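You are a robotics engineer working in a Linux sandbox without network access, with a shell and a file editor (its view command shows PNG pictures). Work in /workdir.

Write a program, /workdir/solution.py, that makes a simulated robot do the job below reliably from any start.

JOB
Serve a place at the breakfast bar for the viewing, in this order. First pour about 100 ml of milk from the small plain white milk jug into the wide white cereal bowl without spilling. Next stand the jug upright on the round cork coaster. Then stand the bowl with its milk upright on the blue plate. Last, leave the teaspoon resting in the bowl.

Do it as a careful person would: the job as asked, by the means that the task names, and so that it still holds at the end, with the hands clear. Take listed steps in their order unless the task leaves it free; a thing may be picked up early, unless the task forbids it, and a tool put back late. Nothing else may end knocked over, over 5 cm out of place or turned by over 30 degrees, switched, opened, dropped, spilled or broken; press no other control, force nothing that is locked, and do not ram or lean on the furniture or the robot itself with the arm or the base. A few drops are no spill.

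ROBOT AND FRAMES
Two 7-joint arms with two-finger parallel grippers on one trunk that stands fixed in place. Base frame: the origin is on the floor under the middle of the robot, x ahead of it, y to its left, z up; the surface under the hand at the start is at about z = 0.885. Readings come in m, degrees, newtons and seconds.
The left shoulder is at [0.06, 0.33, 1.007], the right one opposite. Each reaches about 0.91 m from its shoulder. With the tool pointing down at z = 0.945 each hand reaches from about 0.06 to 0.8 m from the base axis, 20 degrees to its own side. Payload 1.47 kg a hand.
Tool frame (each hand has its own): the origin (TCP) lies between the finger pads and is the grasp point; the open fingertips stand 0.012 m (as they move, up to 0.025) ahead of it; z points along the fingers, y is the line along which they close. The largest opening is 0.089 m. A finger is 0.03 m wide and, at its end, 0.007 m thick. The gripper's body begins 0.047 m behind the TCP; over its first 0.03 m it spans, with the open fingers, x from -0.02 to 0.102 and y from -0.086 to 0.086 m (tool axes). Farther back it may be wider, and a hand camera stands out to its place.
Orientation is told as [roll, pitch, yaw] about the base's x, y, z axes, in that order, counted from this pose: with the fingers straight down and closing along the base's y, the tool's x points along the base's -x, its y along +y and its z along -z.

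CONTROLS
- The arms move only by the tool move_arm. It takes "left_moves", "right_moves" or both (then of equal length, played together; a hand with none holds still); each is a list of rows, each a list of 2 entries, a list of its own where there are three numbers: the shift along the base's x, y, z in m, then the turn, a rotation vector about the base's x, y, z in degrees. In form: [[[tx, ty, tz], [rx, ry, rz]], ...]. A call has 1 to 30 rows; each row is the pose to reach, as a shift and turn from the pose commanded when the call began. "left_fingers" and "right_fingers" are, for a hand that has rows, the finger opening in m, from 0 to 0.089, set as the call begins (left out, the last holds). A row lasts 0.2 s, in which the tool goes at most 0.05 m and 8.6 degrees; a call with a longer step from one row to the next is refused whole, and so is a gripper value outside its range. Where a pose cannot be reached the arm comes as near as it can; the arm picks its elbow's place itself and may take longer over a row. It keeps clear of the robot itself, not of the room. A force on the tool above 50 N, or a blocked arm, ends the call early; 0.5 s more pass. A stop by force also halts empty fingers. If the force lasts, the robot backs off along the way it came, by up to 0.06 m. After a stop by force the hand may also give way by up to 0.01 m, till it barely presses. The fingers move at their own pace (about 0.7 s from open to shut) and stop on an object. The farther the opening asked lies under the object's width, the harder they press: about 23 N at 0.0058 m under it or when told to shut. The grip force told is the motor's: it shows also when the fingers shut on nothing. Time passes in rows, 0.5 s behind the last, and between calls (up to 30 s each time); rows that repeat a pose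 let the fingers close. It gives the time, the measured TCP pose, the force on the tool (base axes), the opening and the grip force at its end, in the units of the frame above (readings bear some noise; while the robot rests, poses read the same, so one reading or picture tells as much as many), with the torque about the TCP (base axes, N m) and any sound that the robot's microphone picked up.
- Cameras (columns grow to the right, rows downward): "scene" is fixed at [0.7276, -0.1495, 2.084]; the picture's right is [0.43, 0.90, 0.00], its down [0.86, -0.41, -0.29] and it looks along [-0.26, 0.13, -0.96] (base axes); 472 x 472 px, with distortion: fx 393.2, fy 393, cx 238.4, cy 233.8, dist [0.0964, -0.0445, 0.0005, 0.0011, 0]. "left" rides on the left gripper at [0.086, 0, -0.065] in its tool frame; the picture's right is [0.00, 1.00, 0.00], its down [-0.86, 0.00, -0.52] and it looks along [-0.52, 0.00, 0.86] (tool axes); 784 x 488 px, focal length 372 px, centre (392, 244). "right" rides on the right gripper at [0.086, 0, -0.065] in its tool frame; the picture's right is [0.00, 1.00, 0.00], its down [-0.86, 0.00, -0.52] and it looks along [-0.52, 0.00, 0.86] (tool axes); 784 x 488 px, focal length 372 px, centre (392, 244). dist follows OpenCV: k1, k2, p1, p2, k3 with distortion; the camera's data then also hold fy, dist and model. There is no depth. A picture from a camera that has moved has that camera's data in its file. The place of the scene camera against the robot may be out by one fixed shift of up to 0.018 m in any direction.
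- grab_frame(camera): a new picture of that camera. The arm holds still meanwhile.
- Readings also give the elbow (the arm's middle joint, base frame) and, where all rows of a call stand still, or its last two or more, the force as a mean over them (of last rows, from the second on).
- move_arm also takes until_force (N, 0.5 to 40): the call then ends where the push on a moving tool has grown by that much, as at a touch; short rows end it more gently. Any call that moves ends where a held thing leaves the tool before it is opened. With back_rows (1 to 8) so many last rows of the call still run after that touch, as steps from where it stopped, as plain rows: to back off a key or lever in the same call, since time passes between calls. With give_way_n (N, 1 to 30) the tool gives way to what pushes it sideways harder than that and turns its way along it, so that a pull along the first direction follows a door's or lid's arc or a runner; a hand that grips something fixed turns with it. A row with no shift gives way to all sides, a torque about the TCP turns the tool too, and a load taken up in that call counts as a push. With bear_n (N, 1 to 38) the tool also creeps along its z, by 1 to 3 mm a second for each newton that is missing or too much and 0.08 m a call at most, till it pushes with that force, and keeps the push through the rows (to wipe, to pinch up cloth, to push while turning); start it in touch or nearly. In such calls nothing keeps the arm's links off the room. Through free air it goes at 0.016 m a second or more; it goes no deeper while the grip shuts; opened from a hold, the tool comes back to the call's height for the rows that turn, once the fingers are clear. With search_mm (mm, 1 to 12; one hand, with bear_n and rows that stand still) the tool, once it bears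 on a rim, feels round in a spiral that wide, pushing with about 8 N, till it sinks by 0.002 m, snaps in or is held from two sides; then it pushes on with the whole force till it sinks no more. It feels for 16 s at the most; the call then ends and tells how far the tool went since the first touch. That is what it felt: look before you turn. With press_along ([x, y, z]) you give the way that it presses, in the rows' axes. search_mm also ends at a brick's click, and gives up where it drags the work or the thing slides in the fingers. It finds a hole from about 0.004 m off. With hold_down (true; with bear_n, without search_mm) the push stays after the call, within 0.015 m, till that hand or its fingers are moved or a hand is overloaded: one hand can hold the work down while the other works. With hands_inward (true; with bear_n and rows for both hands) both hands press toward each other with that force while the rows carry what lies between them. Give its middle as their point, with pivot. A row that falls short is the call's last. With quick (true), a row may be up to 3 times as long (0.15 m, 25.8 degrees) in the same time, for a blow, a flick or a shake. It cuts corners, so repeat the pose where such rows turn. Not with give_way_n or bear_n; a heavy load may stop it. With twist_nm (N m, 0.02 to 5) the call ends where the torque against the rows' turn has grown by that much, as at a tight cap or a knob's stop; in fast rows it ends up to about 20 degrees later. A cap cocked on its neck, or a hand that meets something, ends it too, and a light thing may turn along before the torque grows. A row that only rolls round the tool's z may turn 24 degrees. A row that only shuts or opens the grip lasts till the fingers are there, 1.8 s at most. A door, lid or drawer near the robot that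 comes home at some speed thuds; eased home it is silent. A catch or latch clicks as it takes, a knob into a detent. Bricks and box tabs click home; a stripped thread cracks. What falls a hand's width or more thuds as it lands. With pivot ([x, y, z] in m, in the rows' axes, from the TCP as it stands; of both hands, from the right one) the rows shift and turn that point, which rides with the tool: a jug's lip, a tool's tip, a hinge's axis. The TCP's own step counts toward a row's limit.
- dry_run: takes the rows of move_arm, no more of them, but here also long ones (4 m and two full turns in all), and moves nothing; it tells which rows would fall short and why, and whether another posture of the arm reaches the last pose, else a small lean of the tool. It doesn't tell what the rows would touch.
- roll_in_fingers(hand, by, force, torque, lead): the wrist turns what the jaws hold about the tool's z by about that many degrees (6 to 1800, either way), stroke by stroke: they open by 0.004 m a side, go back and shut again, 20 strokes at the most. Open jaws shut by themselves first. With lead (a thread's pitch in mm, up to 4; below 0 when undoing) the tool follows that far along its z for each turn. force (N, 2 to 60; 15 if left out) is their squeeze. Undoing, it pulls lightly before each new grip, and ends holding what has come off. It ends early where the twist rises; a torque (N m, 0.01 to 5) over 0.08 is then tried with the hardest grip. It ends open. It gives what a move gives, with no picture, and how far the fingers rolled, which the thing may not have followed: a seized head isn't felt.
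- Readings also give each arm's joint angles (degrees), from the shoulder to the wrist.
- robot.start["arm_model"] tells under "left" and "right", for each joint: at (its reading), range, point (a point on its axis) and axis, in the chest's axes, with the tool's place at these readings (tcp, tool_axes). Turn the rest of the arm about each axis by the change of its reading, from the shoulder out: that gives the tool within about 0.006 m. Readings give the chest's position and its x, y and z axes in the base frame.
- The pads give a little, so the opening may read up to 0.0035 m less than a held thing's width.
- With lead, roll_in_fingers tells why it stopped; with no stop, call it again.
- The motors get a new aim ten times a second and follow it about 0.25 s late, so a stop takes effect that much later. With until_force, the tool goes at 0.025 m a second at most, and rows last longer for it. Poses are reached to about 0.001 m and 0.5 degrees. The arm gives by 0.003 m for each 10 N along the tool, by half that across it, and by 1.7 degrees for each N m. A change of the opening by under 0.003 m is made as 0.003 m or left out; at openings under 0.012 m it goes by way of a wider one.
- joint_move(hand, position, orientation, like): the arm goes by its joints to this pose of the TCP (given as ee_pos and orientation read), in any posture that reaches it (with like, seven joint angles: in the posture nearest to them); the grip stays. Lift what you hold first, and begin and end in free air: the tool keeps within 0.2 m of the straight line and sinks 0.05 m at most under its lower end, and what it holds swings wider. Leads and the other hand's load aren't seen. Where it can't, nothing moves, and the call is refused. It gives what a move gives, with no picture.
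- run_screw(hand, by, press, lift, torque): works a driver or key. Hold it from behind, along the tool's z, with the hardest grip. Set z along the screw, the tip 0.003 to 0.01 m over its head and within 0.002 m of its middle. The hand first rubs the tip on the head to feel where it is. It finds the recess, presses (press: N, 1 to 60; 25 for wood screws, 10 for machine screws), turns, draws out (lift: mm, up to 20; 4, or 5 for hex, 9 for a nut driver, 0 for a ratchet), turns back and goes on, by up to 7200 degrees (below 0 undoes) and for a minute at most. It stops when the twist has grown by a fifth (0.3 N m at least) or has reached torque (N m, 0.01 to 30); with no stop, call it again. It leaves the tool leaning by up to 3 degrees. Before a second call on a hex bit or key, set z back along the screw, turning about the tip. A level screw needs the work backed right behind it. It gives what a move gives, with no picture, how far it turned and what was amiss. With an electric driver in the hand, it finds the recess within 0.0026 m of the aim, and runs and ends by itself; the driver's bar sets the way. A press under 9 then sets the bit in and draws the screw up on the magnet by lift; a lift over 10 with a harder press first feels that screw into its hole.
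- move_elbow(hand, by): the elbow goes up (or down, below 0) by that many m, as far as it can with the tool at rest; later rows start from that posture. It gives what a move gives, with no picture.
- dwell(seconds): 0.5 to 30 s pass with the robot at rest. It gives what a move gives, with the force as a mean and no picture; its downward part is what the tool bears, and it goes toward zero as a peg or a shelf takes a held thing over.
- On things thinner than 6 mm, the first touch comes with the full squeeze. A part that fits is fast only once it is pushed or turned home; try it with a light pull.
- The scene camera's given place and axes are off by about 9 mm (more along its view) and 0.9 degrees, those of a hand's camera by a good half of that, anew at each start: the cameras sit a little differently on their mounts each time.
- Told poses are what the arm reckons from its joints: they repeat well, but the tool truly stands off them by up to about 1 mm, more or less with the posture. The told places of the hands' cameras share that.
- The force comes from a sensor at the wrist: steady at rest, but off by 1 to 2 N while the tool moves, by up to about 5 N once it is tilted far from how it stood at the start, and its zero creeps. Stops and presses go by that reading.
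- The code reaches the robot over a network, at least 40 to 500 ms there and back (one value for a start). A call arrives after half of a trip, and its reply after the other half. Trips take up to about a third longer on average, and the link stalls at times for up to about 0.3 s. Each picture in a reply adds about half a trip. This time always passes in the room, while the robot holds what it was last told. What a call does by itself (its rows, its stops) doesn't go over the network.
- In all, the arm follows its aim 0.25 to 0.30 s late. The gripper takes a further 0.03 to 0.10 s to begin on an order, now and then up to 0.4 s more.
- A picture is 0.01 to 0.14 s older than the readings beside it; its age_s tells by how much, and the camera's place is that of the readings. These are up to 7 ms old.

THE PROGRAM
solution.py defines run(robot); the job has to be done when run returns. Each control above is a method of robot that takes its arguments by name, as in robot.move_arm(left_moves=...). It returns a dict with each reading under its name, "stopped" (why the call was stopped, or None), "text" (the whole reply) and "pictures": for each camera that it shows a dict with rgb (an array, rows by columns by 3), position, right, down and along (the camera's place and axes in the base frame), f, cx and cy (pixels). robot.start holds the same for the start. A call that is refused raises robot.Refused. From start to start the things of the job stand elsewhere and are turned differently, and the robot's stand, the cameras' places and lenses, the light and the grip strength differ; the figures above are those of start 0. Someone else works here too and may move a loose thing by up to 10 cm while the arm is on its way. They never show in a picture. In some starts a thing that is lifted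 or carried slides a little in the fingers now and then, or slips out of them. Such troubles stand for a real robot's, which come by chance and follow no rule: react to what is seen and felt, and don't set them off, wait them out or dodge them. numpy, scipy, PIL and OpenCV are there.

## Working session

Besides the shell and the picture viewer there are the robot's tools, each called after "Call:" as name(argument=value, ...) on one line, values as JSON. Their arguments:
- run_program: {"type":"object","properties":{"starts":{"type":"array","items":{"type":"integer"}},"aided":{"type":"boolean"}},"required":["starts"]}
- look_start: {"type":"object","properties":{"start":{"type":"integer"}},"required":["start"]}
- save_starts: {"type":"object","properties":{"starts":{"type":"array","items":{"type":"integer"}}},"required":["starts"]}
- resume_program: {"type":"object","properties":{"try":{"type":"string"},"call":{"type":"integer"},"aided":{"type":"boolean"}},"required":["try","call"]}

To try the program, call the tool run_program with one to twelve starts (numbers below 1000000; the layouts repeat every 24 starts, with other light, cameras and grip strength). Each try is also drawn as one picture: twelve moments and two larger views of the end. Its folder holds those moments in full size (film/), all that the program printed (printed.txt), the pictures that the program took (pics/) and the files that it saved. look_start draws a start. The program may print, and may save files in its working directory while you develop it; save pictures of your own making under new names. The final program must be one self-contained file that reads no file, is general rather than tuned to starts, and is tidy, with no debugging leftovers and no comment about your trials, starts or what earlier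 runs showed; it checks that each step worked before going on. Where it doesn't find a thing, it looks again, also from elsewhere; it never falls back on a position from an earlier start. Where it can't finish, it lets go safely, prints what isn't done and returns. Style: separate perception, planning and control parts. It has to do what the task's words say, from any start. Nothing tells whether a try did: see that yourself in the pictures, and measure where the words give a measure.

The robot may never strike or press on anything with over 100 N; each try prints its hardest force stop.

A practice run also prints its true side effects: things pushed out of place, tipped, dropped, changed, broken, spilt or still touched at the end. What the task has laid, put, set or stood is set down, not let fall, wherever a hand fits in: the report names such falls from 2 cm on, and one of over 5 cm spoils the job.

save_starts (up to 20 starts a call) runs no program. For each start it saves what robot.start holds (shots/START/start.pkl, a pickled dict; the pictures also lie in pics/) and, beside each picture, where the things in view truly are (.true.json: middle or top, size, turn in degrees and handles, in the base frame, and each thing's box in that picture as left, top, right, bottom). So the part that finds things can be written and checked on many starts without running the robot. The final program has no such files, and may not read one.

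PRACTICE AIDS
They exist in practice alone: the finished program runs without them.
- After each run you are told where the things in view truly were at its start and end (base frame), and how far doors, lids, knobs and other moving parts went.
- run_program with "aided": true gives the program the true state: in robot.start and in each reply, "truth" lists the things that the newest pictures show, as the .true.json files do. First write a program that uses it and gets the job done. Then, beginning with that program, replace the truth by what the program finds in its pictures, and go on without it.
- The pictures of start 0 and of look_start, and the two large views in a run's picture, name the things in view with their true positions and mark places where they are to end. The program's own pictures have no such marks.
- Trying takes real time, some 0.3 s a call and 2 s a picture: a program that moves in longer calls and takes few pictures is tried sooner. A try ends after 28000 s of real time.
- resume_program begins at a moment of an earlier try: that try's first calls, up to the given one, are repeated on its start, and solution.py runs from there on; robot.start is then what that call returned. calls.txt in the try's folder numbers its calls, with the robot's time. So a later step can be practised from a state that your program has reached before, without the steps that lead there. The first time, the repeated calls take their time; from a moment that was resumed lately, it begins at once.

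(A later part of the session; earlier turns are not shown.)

```bash
cd /workdir/runs; sed -n '13,200p' 029_start6/detail.txt | grep -v "MILK\| held \|close " | cut -c1-190 | head -60
```

```text
   [10] pic2 spoon:  (0.5306,0.5800,0.885) h-18 s0.79 d436 err [ 2.6 -2.   0. ] 2
   map 76 620
[10] t=22 PLAN jug left pitch 33 skew 140 cost 11.6 stop (0.7500,0.0400,0.885) h-105
   [14] pic5 jug:  (0.8966,0.1260,0.885) h-139 s0.77 d5 err [-1.2 -2.5  0.4] -0
   [16] pic6 jug:  (0.8973,0.1260,0.886) h-138 s0.68 d1 err [-0.5 -2.5  0.7] 1
   [22] shut gap 0.0616 force 27.5 F [3.6, 1.5, 2.7] z 0.9851
   [23] way 0.17/0.17 s0.6 foot mm [9 8 8 8 8 8 8 8 8 8 8 8] [ 71  61 -65  70   0  47  73]
[29] t=83 PLAN jug left pitch 24 skew 90 cost 4.3 goal (0.4887,-0.2448,0.978) h180
   [34] pic9 jug:  (0.8435,0.0780,0.885) h-114 s0.88 d89 err [ 0.6 -2.   0.4] -0
[34] t=90 PLAN jug left pitch 24 skew 90 cost 4.8 goal (0.4887,-0.2448,0.978) h180
   [40] pic10 jug:  (0.8425,0.0789,0.886) h-115 s0.86 d1 err [-0.4 -1.1  0.8] -1
   [42] pic11 jug:  (0.8419,0.0801,0.886) h-114 s0.87 d1 err [-1.   0.1  1.4] -0
   [49] shut gap 0.0172 force 28.0 F [2.9, -2.9, 5.0] z 0.9514
   [50] way 0.59/0.52 s1.1 foot mm [27 26 25 25 25 25 48 48 30 25 57 98] [-50  45 101 133  -4  13 -49]
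   [53] GAP ('jug', 0.0164) -> 0.0148
   [54] pic14 in hand s0.83 turn [-11.   7.   4.] tilt 20 true 18
   [54] pic14 bowl:  (0.4040,-0.2472,0.887) h0 s0.80 d3 err [-0.  -0.2  1.5] 0
[54] t=125 PLAN jug left pitch 13 skew 84 cost 4.7 goal (0.4871,-0.2249,0.980) h-165
   [56] pic15 in hand s0.85 turn [-2.  0.  1.] tilt 21 true 20
   [56] pic15 bowl:  (0.4038,-0.2468,0.887) h0 s0.80 d0 err [-0.2  0.2  2.2] 0
   [56] way 0.20/0.19 s0.8 foot mm [99 93 93 93 93 93 93 93 93 94 94 95] [-18  70  83 105  -8  -1 -57]
   [60] pic16 in hand s0.84 turn [0. 0. 1.] tilt 0 true 1
   [67] TIP to rest 125 weighed -1.980198019801982
   [67] way 0.20/0.18 s0.9 foot mm [ 95  95  94  94  94  94  93  94  94  94  94 100] [-53  38 106 138   1   5 -38]
   [70] pic17 in hand s0.84 turn [-1.  0.  0.] tilt 21 true 20
   [70] pic17 bowl:  (0.4040,-0.2465,0.888) h0 s0.82 d0 err [0.  0.5 2.6] 0
   [70] way 0.20/0.18 s0.8 foot mm [100  93  93  93  93  93  93  93  93  94  94  95] [-18  71  83 104  -8   0 -57]
   [74] pic18 in hand s0.87 turn [-3.  0. -1.] tilt 3 true 3
   [81] TIP to rest 42 weighed 103.96039603960395
   [81] way 0.20/0.18 s0.9 foot mm [ 96  95  95  95  95  95  95  95  96  96  96 102] [-54  37 106 139  -1   4 -35]
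   [84] pic19 in hand s0.88 turn [-1. -0. -0.] tilt 25 true 24
   [84] pic19 bowl:  (0.4040,-0.2463,0.888) h0 s0.79 d0 err [0.  0.7 2.7] 0
[84] t=180 PLAN jug left pitch 11 skew 83 cost 10.4 stop (0.5300,-0.1400,0.885) h165
   [84] way 0.26/0.21 s1.2 foot mm [103  71  44  25  25  25  25  25  25  25  25  25] [-11  87  86  67  -8  57 -78]
   [87] pic20 in hand s0.92 turn [ 1. -0.  1.] tilt 3 true 3
   STOPPED stopped in row 3 (left hand): the arm was blocked (forearm on something outside); the commanded pose is now the measured one
Setback: left hand to [ 0.59 -0.16  0.95]: stopped in row 3 (left hand): the arm was blocked (forearm on something outside); the commanded pose is now the measured one
[90] t=194 PLAN jug left pitch 11 skew 82 cost 9.3 stop (0.7100,-0.0600,0.885) h-165
   [90] way 0.39/0.21 s10.8 foot mm [25 25 48 48 48 48 48 48 48 48 25 25] [-15  86  82  55  -4  43 -76]
   [94] pic21 in hand s0.89 turn [-3.  3. -1.] tilt 7 true 7
   [103] release jug dz 11.4 gap 0.0296
[106] t=225 PLAN jug left pitch 24 skew 90 cost 3.3 goal (0.8787,-0.0412,0.911) h-90
   [111] pic24 jug:  (0.7124,-0.0680,0.885) h-159 s0.86 d6 err [-0.3 -0.7  0.4] -0
   [113] pic25 jug:  (0.7127,-0.0669,0.886) h-159 s0.85 d1 err [0.  0.4 1.1] 0
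   [120] shut gap 0.0172 force 28.3 F [1.3, -3.5, 3.1] z 0.9517
   [121] way 0.07/0.05 s1.9 foot mm [43 48 53 58 63 68 73 78 83 89 94 97] [ 84  58 -74  87  44  20  15]
   [124] pic28 in hand s0.79 turn [-4.  2.  1.] tilt 12 true 12
   [124] pic28 coaster:  (0.8805,-0.0453,0.885) h0 s1.00 d4 err [-1.5 -2.3  0. ] 0
   [124] way 0.21/0.17 s104.9 foot mm [97 82 67 52 36 30 30 30 30 30 31 31] [ 50  77 -60  53  49   5  16]
   [126] GAP ('jug', 0.0164) -> 0.0148
   [127] pic29 in hand s0.84 turn [-7.  5.  3.] tilt 9 true 9
[127] t=256 PLAN jug left pitch 13 skew 83 cost 4.8 goal (0.8685,-0.0453,0.911) h-120
   [127] way 0.20/0.12 s2.7 foot mm [ 27  27  27  28  28  32  44  56  68  80  93 101] [ -6  29  34  96  28   3 -40]
   [130] pic30 in hand s0.83 turn [-0.  0.  1.] tilt 20 true 20
   [130] pic30 coaster:  (0.8814,-0.0445,0.885) h0 s0.99 d1 err [-0.6 -1.5  0. ] 0
   [130] way 0.19/0.15 s2.3 foot mm [100  86  72  59  45  31  29  30  30  30  31  31] [  4  77  55  43  21   0 -67]
   [133] pic31 in hand s0.85 turn [-0. -0.  2.] tilt 0 true 1
   [142] release jug dz 9.9 gap 0.03
   [146] pic34 jug:  (0.8692,-0.0437,0.891) h-125 s0.84 d1 err [ 0.3 -1.3  0.2] -0
   [146] pic34 coaster:  (0.8815,-0.0439,0.885) h0 s0.83 d1 err [-0.5 -0.9  0. ] 0
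```

View /workdir/runs/029_start6/film.png

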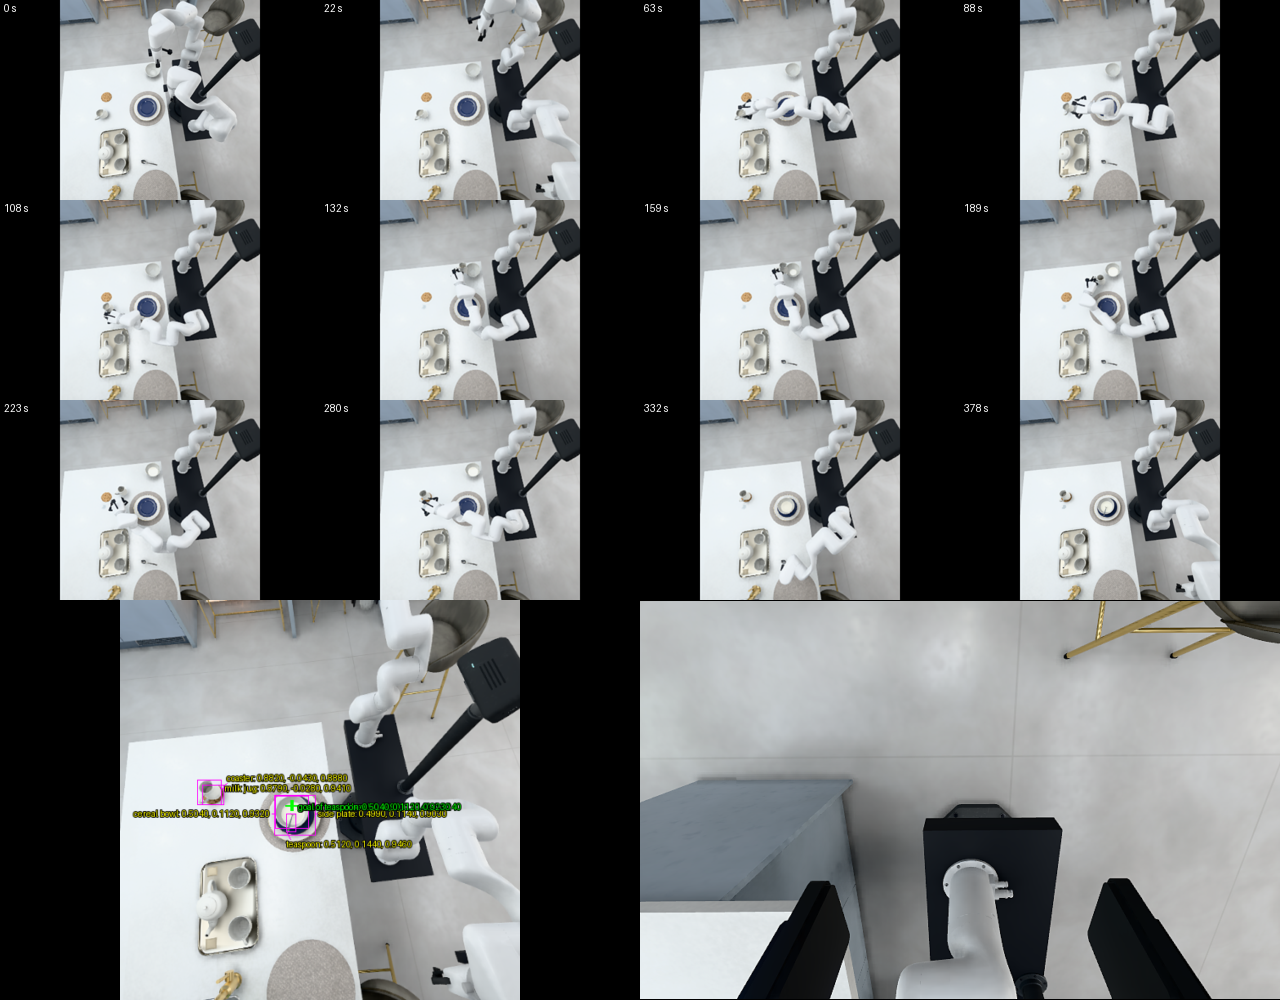

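```bash
cd /workdir/dev; ls; wc -l p*.py w_dev.py; cat build.sh; cat p0_head.py
```

```text
build.sh
core.py
ds.py
ex1.py
ex10.py
ex11.py
ex2.py
ex3.py
ex4.py
ex5.py
ex6.py
ex7.py
ex8.py
ex9.py
exlib.py
fingerfit.py
kin.py
mk.sh
model9.py
mos.py
old
old2
old3
p0_head.py
p1_view.py
p2_find.py
p2_old.py.txt
p3_plan.py
p4_plan.py
p5_control.py
p6_job.py
t_chain.py
t_dbg.py
t_dbg2.py
t_dbg3.py
t_dbg4.py
t_dbg5.py
t_dbg6.py
t_false.py
t_find.py
t_grips.py
t_h.py
t_hand.py
t_held.py
t_j.py
t_lay.py
t_map.py
t_map2.py
t_milk0.py
t_milk1.py
t_milk2.py
t_model.py
t_model2.py
t_mover.py
t_needs.py
t_pl.py
t_plan.py
t_refit.py
t_scene.py
t_seat.py
t_show.py
t_side.py
t_sp.py
t_stay.py
t_w.py
util.py
w_dev.py
  222 p0_head.py
  222 p1_view.py
  233 p2_find.py
  135 p3_plan.py
  380 p4_plan.py
  138 p5_control.py
  430 p6_job.py
  225 w_dev.py
 1985 total
#!/bin/bash
# build.sh truth|survey|dev|weigh|final
cd /workdir/dev
cat p0_head.py p1_view.py p2_find.py p3_plan.py p4_plan.py p5_control.py p6_job.py > core.py
if [ "$1" = final ]; then cp core.py ../solution.py; else
 { cat core.py; echo; echo "USE_TRUTH = $([ $1 = truth -o $1 = survey ] && echo True || echo False)"; echo "SURVEY_ONLY = $([ $1 = survey ] && echo True || echo False)"; echo "WEIGH = $([ $1 = weigh ] && echo True || echo False)"; echo "DUMP = $([ $1 = dump ] && echo True || echo False)"; cat w_dev.py; } > ../solution.py; fi
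python3 -c "import sys; sys.dont_write_bytecode=True; sys.path.insert(0,'/workdir'); import solution" && wc -l ../solution.py
"""Serve a place at the breakfast bar.

Pour 100 ml of milk from the jug into the bowl, stand the jug on the coaster,
stand the bowl on the blue plate and leave the teaspoon resting in the bowl.

Parts: geometry, shapes, perception, planning, control, the job.
Lengths are in metres, angles in degrees; a pose is a 4 x 4 matrix.
"""
import copy
import itertools
from collections import namedtuple

import cv2
import numpy as np
from scipy.spatial.transform import Rotation

# =============================================================================
# Geometry
# =============================================================================

TOOL_DOWN = np.diag([-1.0, 1.0, -1.0])  # tool axes at orientation [0, 0, 0]
inv = np.linalg.inv


def pose_of(position=(0, 0, 0), axes=None):
    pose = np.eye(4)
    pose[:3, 3] = position
    if axes is not None:
        pose[:3, :3] = axes
    return pose


def shift(x=0.0, y=0.0, z=0.0):
    return pose_of((x, y, z))


def turn(axis, angle):
    return pose_of(axes=Rotation.from_euler(axis, angle, degrees=True).as_matrix())


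def about_z(angles):
    return Rotation.from_rotvec(np.outer(angles, (0, 0, 1)), degrees=True)


def standing(xy, height, heading=0.0):
    """Pose of an upright thing whose foot is at this place."""
    return shift(xy[0], xy[1], height) @ turn("z", heading)


def aimed(heading, pitch):
    """Tool pointing along a heading and pitched down, its camera on top."""
    return turn("z", heading) @ turn("y", pitch) @ pose_of(axes=[[0, 0, 1], [0, -1, 0], [1, 0, 0]])


def moved(pose, points):
    """Points (n, 3) carried by one pose or by a stack of poses."""
    return points @ np.swapaxes(pose[..., :3, :3], -1, -2) + pose[..., None, :3, 3]


def wrapped(angle):
    return (angle + 180.0) % 360.0 - 180.0


def bearing(vector):
    return np.degrees(np.arctan2(vector[..., 1], vector[..., 0]))


def heading_of(pose):
    return bearing(pose[..., :3, 0])


def tilt_of(pose):
    return np.degrees(np.arccos(np.clip(pose[2, 2], -1, 1)))


def upright(pose, height):
    """A pose that is pitched about its own y, set upright at a height."""
    return standing(pose[:2, 3], height, bearing(pose[:3, 1]) - 90)


def apart(a, b):
    """Level distance between two poses."""
    return np.linalg.norm(a[:2, 3] - b[:2, 3])


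def turned_by(a, b):
    return np.degrees(Rotation.from_matrix(a[:3, :3] @ b[:3, :3].T).magnitude())


def ring(radius, height, count):
    angle = np.linspace(-np.pi, np.pi, count, endpoint=False)
    return np.c_[radius * np.cos(angle), radius * np.sin(angle), np.full(count, height)]


def box(xs, ys, zs):
    return np.array([(x, y, z) for x in xs for y in ys for z in zs], float)


# =============================================================================
# Shapes
#
# A thing's frame has its origin in the middle of its foot, with z up.  The
# jug's x points to its spout, the spoon's x from its handle to its head.
# =============================================================================

BAR = 0.885  # height of the bar top
WORKPLACE, WORKPLACE_HALF = (0.6, 0.15), 0.75  # the square about all that the arms reach on it
ROBOT_FRONT = 0.27  # nearer than this, the robot's own body shows beside the bar
CLUTTER_HEIGHT = 0.14  # taken for other things on the bar

JUG_HEIGHT, JUG_RIM, JUG_WALL, JUG_SPOUT = 0.1, 0.0303, 0.0028, 0.0078
JUG_HANDLE = np.array([(-0.040, 0.0868), (-0.046, 0.0875), (-0.054, 0.0862), (-0.062, 0.082),
                       (-0.0676, 0.075), (-0.0706, 0.0655), (-0.070, 0.0577)])  # its middle: x, z
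JUG_HANDLE_RADIUS, JUG_HANDLE_BREADTH = 0.0041, (0, 0.0017, 0)
JUG_TILTS = (20, 30, 40, 50, 60, 70, 75, 80, 90, 95)
JUG_HOLDS = (215, 201, 180, 146, 96, 45, 25, 10, 0, -20)  # ml that stay in it at these tilts
BOWL_LEVELS = (0.008, 0.011, 0.017, 0.023, 0.028, 0.036, 0.05)
BOWL_RADII = (0.029, 0.0345, 0.0415, 0.047, 0.051, 0.0565, 0.064)  # inside, at these levels
BOWL_HOLDS = (0, 8, 31, 62, 94, 156, 291)  # ml up to these levels
BOWL_HEIGHT, BOWL_RIM, BOWL_WALL = 0.068, 0.0743, 0.002
COASTER_HEIGHT, COASTER_RIM = 0.006, 0.05
PLATE_HEIGHT, PLATE_RIM, PLATE_WELL = 0.0225, 0.0922, 0.013  # it lies on a larger plate
MAT_RIM = 0.17  # the place mat under the plates
SPOON_HEIGHT = 0.008

# Edges to look for: points on a line, its direction there, how far to its right
# the edge shows (for a rounded rim or handle), by which vector a flattened handle
# is broader than that, and the sign of the change in brightness from left to
# right (0 where that isn't known).  The right of a ring is its outside.
Outline = namedtuple("Outline", "points tangents sides breadths signs")


def outline(points, side=0.0, sign=0, breadth=(0.0, 0.0, 0.0)):
    step, count = np.gradient(points, axis=0), len(points)
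    return Outline(points, step / np.linalg.norm(step, axis=1, keepdims=True),
                   np.full(count, side), np.tile(breadth, (count, 1)), np.full(count, sign))


def joined(*outlines):
    return Outline(*(np.concatenate(parts) for parts in zip(*outlines)))


def carried(pose, shape):
    return shape._replace(points=moved(pose, shape.points), tangents=shape.tangents @ pose[:3, :3].T,
                          breadths=shape.breadths @ pose[:3, :3].T)


def jug_rim(inset, count):
    angle = np.linspace(-180, 180, count, endpoint=False)
    radius = JUG_RIM - inset + JUG_SPOUT * np.exp(-np.abs(angle / 21) ** 1.7)
    return ring(radius, JUG_HEIGHT - 0.0006, count)


def jug_outline():
    along = np.linspace(0, len(JUG_HANDLE) - 1, 14)
    x, z = (np.interp(along, np.arange(len(JUG_HANDLE)), column) for column in JUG_HANDLE.T)
    return joined(outline(jug_rim(JUG_WALL, 72), sign=1),
                  *(outline(np.c_[x, 0 * x, z], side * JUG_HANDLE_RADIUS, breadth=JUG_HANDLE_BREADTH)
                    for side in (-1, 1)))


def bowl_outline():
    rim = ring(BOWL_RIM - BOWL_WALL / 2, BOWL_HEIGHT - 0.0005, 120)
    return joined(outline(rim, -BOWL_WALL, 1), outline(rim[::2], BOWL_WALL / 2))


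def spoon_outline():
    x = np.linspace(-0.066, 0.018, 28)
    stem = np.c_[x, 0 * x, np.interp(x, (-0.04, -0.01, 0.018), (0.0052, 0.01, 0.0128))]
    width = np.interp(x, (-0.06, 0.015), (0.0036, 0.0013))
    end = ring(0.0036, 0.0052, 12)[3:10] * (-1, 1, 1) - (0.065, 0, 0)
    head = ring(1, SPOON_HEIGHT, 32)[2:-1] * (0.0226, 0.0141, 1) + (0.0464, 0, 0)
    return joined(outline(stem, width), outline(stem, -width), outline(end), outline(head))


def finger_outline():
    """Edges of the fully open fingers as the hand's camera sees them, in the tool frame."""
    edges = [np.linspace(start, end, 12) / 1000 for start, end in (
        ((10.6, 44.4, 10.8), (-11.8, 44.5, 10.8)), ((-15.5, 45.0, 7.0), (-15.6, 45.0, -12.5)),
        ((14.6, 50.3, 10.8), (14.5, 47.3, 10.8)), ((14.5, 51.8, 1.1), (14.5, 51.7, 8.9)),
        ((14.6, 53.0, -16.5), (14.6, 53.0, -7.4)))]
    return joined(*(outline(edge * (1, side, 1), sign=side) for edge in edges for side in (1, -1)))


JUG_OUTLINE, BOWL_OUTLINE = jug_outline(), bowl_outline()
SPOON_OUTLINE = spoon_outline()
COASTER_OUTLINE = outline(ring(COASTER_RIM, COASTER_HEIGHT, 72), sign=-1)
PLATE_OUTLINE = outline(ring(PLATE_RIM, PLATE_HEIGHT, 120), sign=1)
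FINGER_OUTLINE = finger_outline()

# The things as upright posts, each x, radius and top in the thing's frame.
POSTS = {"jug": [(0.003, 0.038, JUG_HEIGHT), (-0.05, 0.022, 0.091)],
         "bowl": [(0, BOWL_RIM, BOWL_HEIGHT)],
         "coaster": [(0, COASTER_RIM, COASTER_HEIGHT)],
         "plate": [(0, 0.125, 0.028), (0, MAT_RIM, 0.003)],
         "spoon": [(x, 0.025, 0.014) for x in (-0.047, 0, 0.047)]}
LOAD_RADIUS = 0.075  # nothing that is carried is wider

# The gripper's body and its camera as balls, each x, y, z and radius in the tool frame.
HAND_BALLS = np.array([(0, 0.06, -0.065, 0.028), (0, -0.06, -0.065, 0.028), (0, 0, -0.085, 0.04),
                       (0.095, 0, -0.085, 0.025), (-0.045, 0, -0.1, 0.022),
                       (0, 0, -0.15, 0.045), (0, 0, -0.22, 0.05)])
OPEN = 0.089  # widest opening of the fingers
CAMERA, SIGHT = (0.086, 0, -0.065), (-0.44, 0, 0.9)  # its place, and a line from there past the fingers
ARM_RADIUS = 0.06
MAST = (-0.09, 0.0, 0.04, 2.0)  # x, y, radius, top
OWN_COLUMN, PARKED_ARM = (0.07, 1.09), (0.11, 1.45)  # radius and top about a shoulder


# Points whose hull covers a thing.
HULLS = {"jug": np.r_[jug_rim(-0.001, 36), ring(0.036, 0.038, 24), ring(0.027, 0, 24)],
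         "bowl": np.r_[ring(0.077, BOWL_HEIGHT, 36), ring(0.068, 0.038, 36), ring(0.045, 0.008, 24)],
         "spoon": box((-0.075, 0.07), (-0.008, 0.008), (0, 0.014))}


def finger_hulls(gap):
    """Points whose hulls cover the two fingers, in the tool frame."""
    tip = np.interp(gap, (0, 0.057, 0.089), (0.025, 0.022, 0.012))
    finger = np.r_[box((-0.016, 0.016), (gap / 2, gap / 2 + 0.009), (tip,)),
                   box((-0.017, 0.017), (gap / 2, gap / 2 + 0.016), (tip - 0.025,)),
                   box((-0.019, 0.019), (gap / 2, gap / 2 + 0.035), (tip - 0.055,))]
    return finger, finger * (1, -1, 1)
```

```bash
cd /workdir/dev; cat p3_plan.py
```

```text
# =============================================================================
# Planning
# =============================================================================

REGRASP = 3.0  # cost of setting a thing down and taking it anew
DEAD_END = 4 * REGRASP  # cost of a hold in which the next step can't be done
BARRED = 100.0  # cost of what an arm can't or mustn't do
LIFT = 0.02  # how far a load is kept above the things that it passes over
MARGIN = 0.03  # and how far to the side of what it passes by
FAR_LOOK, NEAR_LOOK = 0.13, 0.06  # distances, along the tool, of the looks before a grasp
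VIEW_HEIGHT, VIEW_PITCH = BAR + 0.27, 32.0  # of the camera and of the hand, to look while it holds the jug
LEAST_PITCH = 11.0  # a flatter hand would touch the bar

# A manner of holding: the opening to come and go with, the least and the greatest
# gap of the fingers on the thing, and how high it is carried over the bare bar.
Style = namedtuple("Style", "opening gaps lift")
BY_HANDLE, BY_NECK = Style(0.03, (0.008, 0.022), 0.025), Style(OPEN, (0.052, 0.07), 0.008)
BY_RIM, BY_STEM = Style(0.04, (0.003, 0.022), 0.02), Style(0.03, (0.002, 0.014), 0.015)
# A way to hold a thing: the tool's pose in the thing's frame, the joint angles at
# the first look and with the thing in the hand, and what it costs to get there.
Hold = namedtuple("Hold", "hand style grip entry joints cost")
# What a thing is taken for: series of poses to choose one from, what each costs, the styles
# that will do, a point to look at first, and an aim to go on to in the same hold.
Aim = namedtuple("Aim", "goals costs styles target afterwards", defaults=(None, None))
Handling = namedtuple("Handling", "cost hold goal stopover", defaults=(None, None, None))


def unwound(series):
    """A series of arm coordinates in which a small step of the twist stays small where it passes 180."""
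    series[..., 3] = np.unwrap(series[..., 3], discont=270, axis=0, period=360)
    return series


class Chain:
    """Kinematics of one arm, for stacks of poses."""

    # Postures to start from: the tool down, so with the elbow to either side, and the wrist bent up.
    SEEDS = np.radians([[0, 0, 0, 90, 0, 90, 0], [-40, 0, 40, 90, 0, 90, 0],
                        [40, 0, -40, 90, 0, 90, 0], [0, 30, 0, 115, 0, -37, 0]])
    SCALE = np.array([1, 0.008, 1, 0.004, 0.004, 0.004])  # makes lengths of the coordinates

    def __init__(self, start, hand):
        model = start["arm_model"][hand]
        chest = pose_of(start["chest position"], np.transpose(start["chest axes"]))
        axes = np.array(model["axis"]) @ chest[:3, :3].T
        self.axes = axes / np.linalg.norm(axes, axis=1, keepdims=True)
        self.points = moved(chest, np.array(model["point"]))
        self.shoulder = self.points[0]
        self.zero, self.limits = np.radians(model["at"]), np.radians(model["range"]).T
        self.tool = chest @ pose_of(
            model["tcp"], Rotation.from_matrix(np.transpose(model["tool_axes"])).as_matrix())
        self.twists = np.zeros((7, 4, 4))
        self.twists[:, :3, :3] = np.cross(np.eye(3), self.axes[:, None])
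        self.twists[:, :3, 3] = np.cross(self.points, self.axes)

    def forward(self, joints):
        """Tool poses, and a point on each joint's axis and that axis."""
        frame = np.tile(np.eye(4), (len(joints), 1, 1))
        points, axes = [], []
        for angle, twist, point, axis in zip((joints - self.zero).T[..., None, None],
                                             self.twists, self.points, self.axes):
            points.append(frame[:, :3, :3] @ point + frame[:, :3, 3])
            axes.append(frame[:, :3, :3] @ axis)
            frame = frame @ (np.eye(4) + np.sin(angle) * twist + (1 - np.cos(angle)) * (twist @ twist))
        return frame @ self.tool, np.stack(points, 1), np.stack(axes, 1)

    def solve(self, poses, joints, rounds):
        """Joint angles brought nearer to the poses by the least turns, as the arm itself does it."""
        for _ in range(rounds):
            tool, points, axes = self.forward(joints)
            spin = np.cross(tool[:, :3, :3], poses[:, :3, :3], axis=1).sum(axis=2) / 2
            error = np.c_[poses[:, :3, 3] - tool[:, :3, 3], 0.3 * spin]
            rates = np.concatenate([np.cross(axes, tool[:, None, :3, 3] - points), 0.3 * axes], 2)
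            damped = np.swapaxes(rates, 1, 2) @ rates + 2e-4 * np.eye(6)
            step = (rates @ np.linalg.solve(damped, error[..., None]))[..., 0]
            step *= 0.4 / np.maximum(np.abs(step).max(axis=1, keepdims=True), 0.4)
            joints = np.clip(joints + step, *self.limits)
        return joints

    def coordinates(self, poses):
        """Poses as radius, bearing and height about the shoulder, then twist and lean.

        Along a straight line in these the arm swings round its shoulder, and a
        thing that is held upright at both ends stays upright.
        """
        offset = poses[:, :3, 3] - self.shoulder
        rotation = Rotation.from_matrix(poses[:, :3, :3] @ aimed(0, 90)[:3, :3].T)
        quaternion = rotation.as_quat()
        heading = 2 * bearing(quaternion[:, [3, 2]])
        lean = (about_z(-heading) * rotation).as_rotvec(degrees=True)
        return np.c_[np.hypot(*offset[:, :2].T), bearing(offset), offset[:, 2],
                     wrapped(heading - bearing(offset)), lean[:, :2]]

    def poses_at(self, coordinates):
        radius, around, height, twist = coordinates[:, :4].T
        lean = Rotation.from_rotvec(np.c_[coordinates[:, 4:], 0 * radius], degrees=True)
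        poses = np.tile(np.eye(4), (len(radius), 1, 1))
        poses[:, :3, :3] = (about_z(around + twist) * lean).as_matrix() @ aimed(0, 90)[:3, :3]
        poses[:, :3, 3] = self.shoulder + about_z(around).apply(np.c_[radius, 0 * radius, height])
        return poses

    def arc(self, *poses):
        """The way through some poses, as a function of shares from 0 to 1."""
        marks = unwound(self.coordinates(np.array(poses)))
        at = np.r_[0, np.cumsum(np.linalg.norm(np.diff(marks, axis=0) * self.SCALE, axis=1) + 1e-9)]
        return lambda shares: self.poses_at(
            np.transpose([np.interp(shares * at[-1], at, column) for column in marks.T]))

    def steps(self, joints, poses):
        """Move each posture to each pose; step by step, gives those that are still going and their poses."""
        first, last = unwound(np.array([self.coordinates(self.forward(joints)[0]), self.coordinates(poses)]))
        counts = np.linalg.norm((last - first) * self.SCALE, axis=1) // 0.06 + 1
        for step in range(1, int(counts.max()) + 1):
            going = np.flatnonzero(counts >= step)
            poses = self.poses_at(first[going] + step / counts[going, None] * (last - first)[going])
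            joints[going] = self.solve(poses, joints[going], 3)
            yield going, poses

    def reached(self, joints, poses):
        """Joint angles in which the arm comes to each pose from each posture."""
        joints = np.array(np.broadcast_to(joints, (len(poses), 7)))
        list(self.steps(joints, poses))
        return joints

    def postures(self, poses, seed=SEEDS[0]):
        """Joint angles in which the arm comes to each pose from a posture that faces it."""
        joints = np.tile(seed, (len(poses), 1))
        joints[:, 0] += np.radians(self.coordinates(poses)[:, 1]) * self.axes[0, 2]
        return self.reached(joints, poses)

    def entries(self, poses):
        """Postures for all the poses, from one seed after the other."""
        return np.concatenate([self.postures(poses, seed) for seed in self.SEEDS])
```

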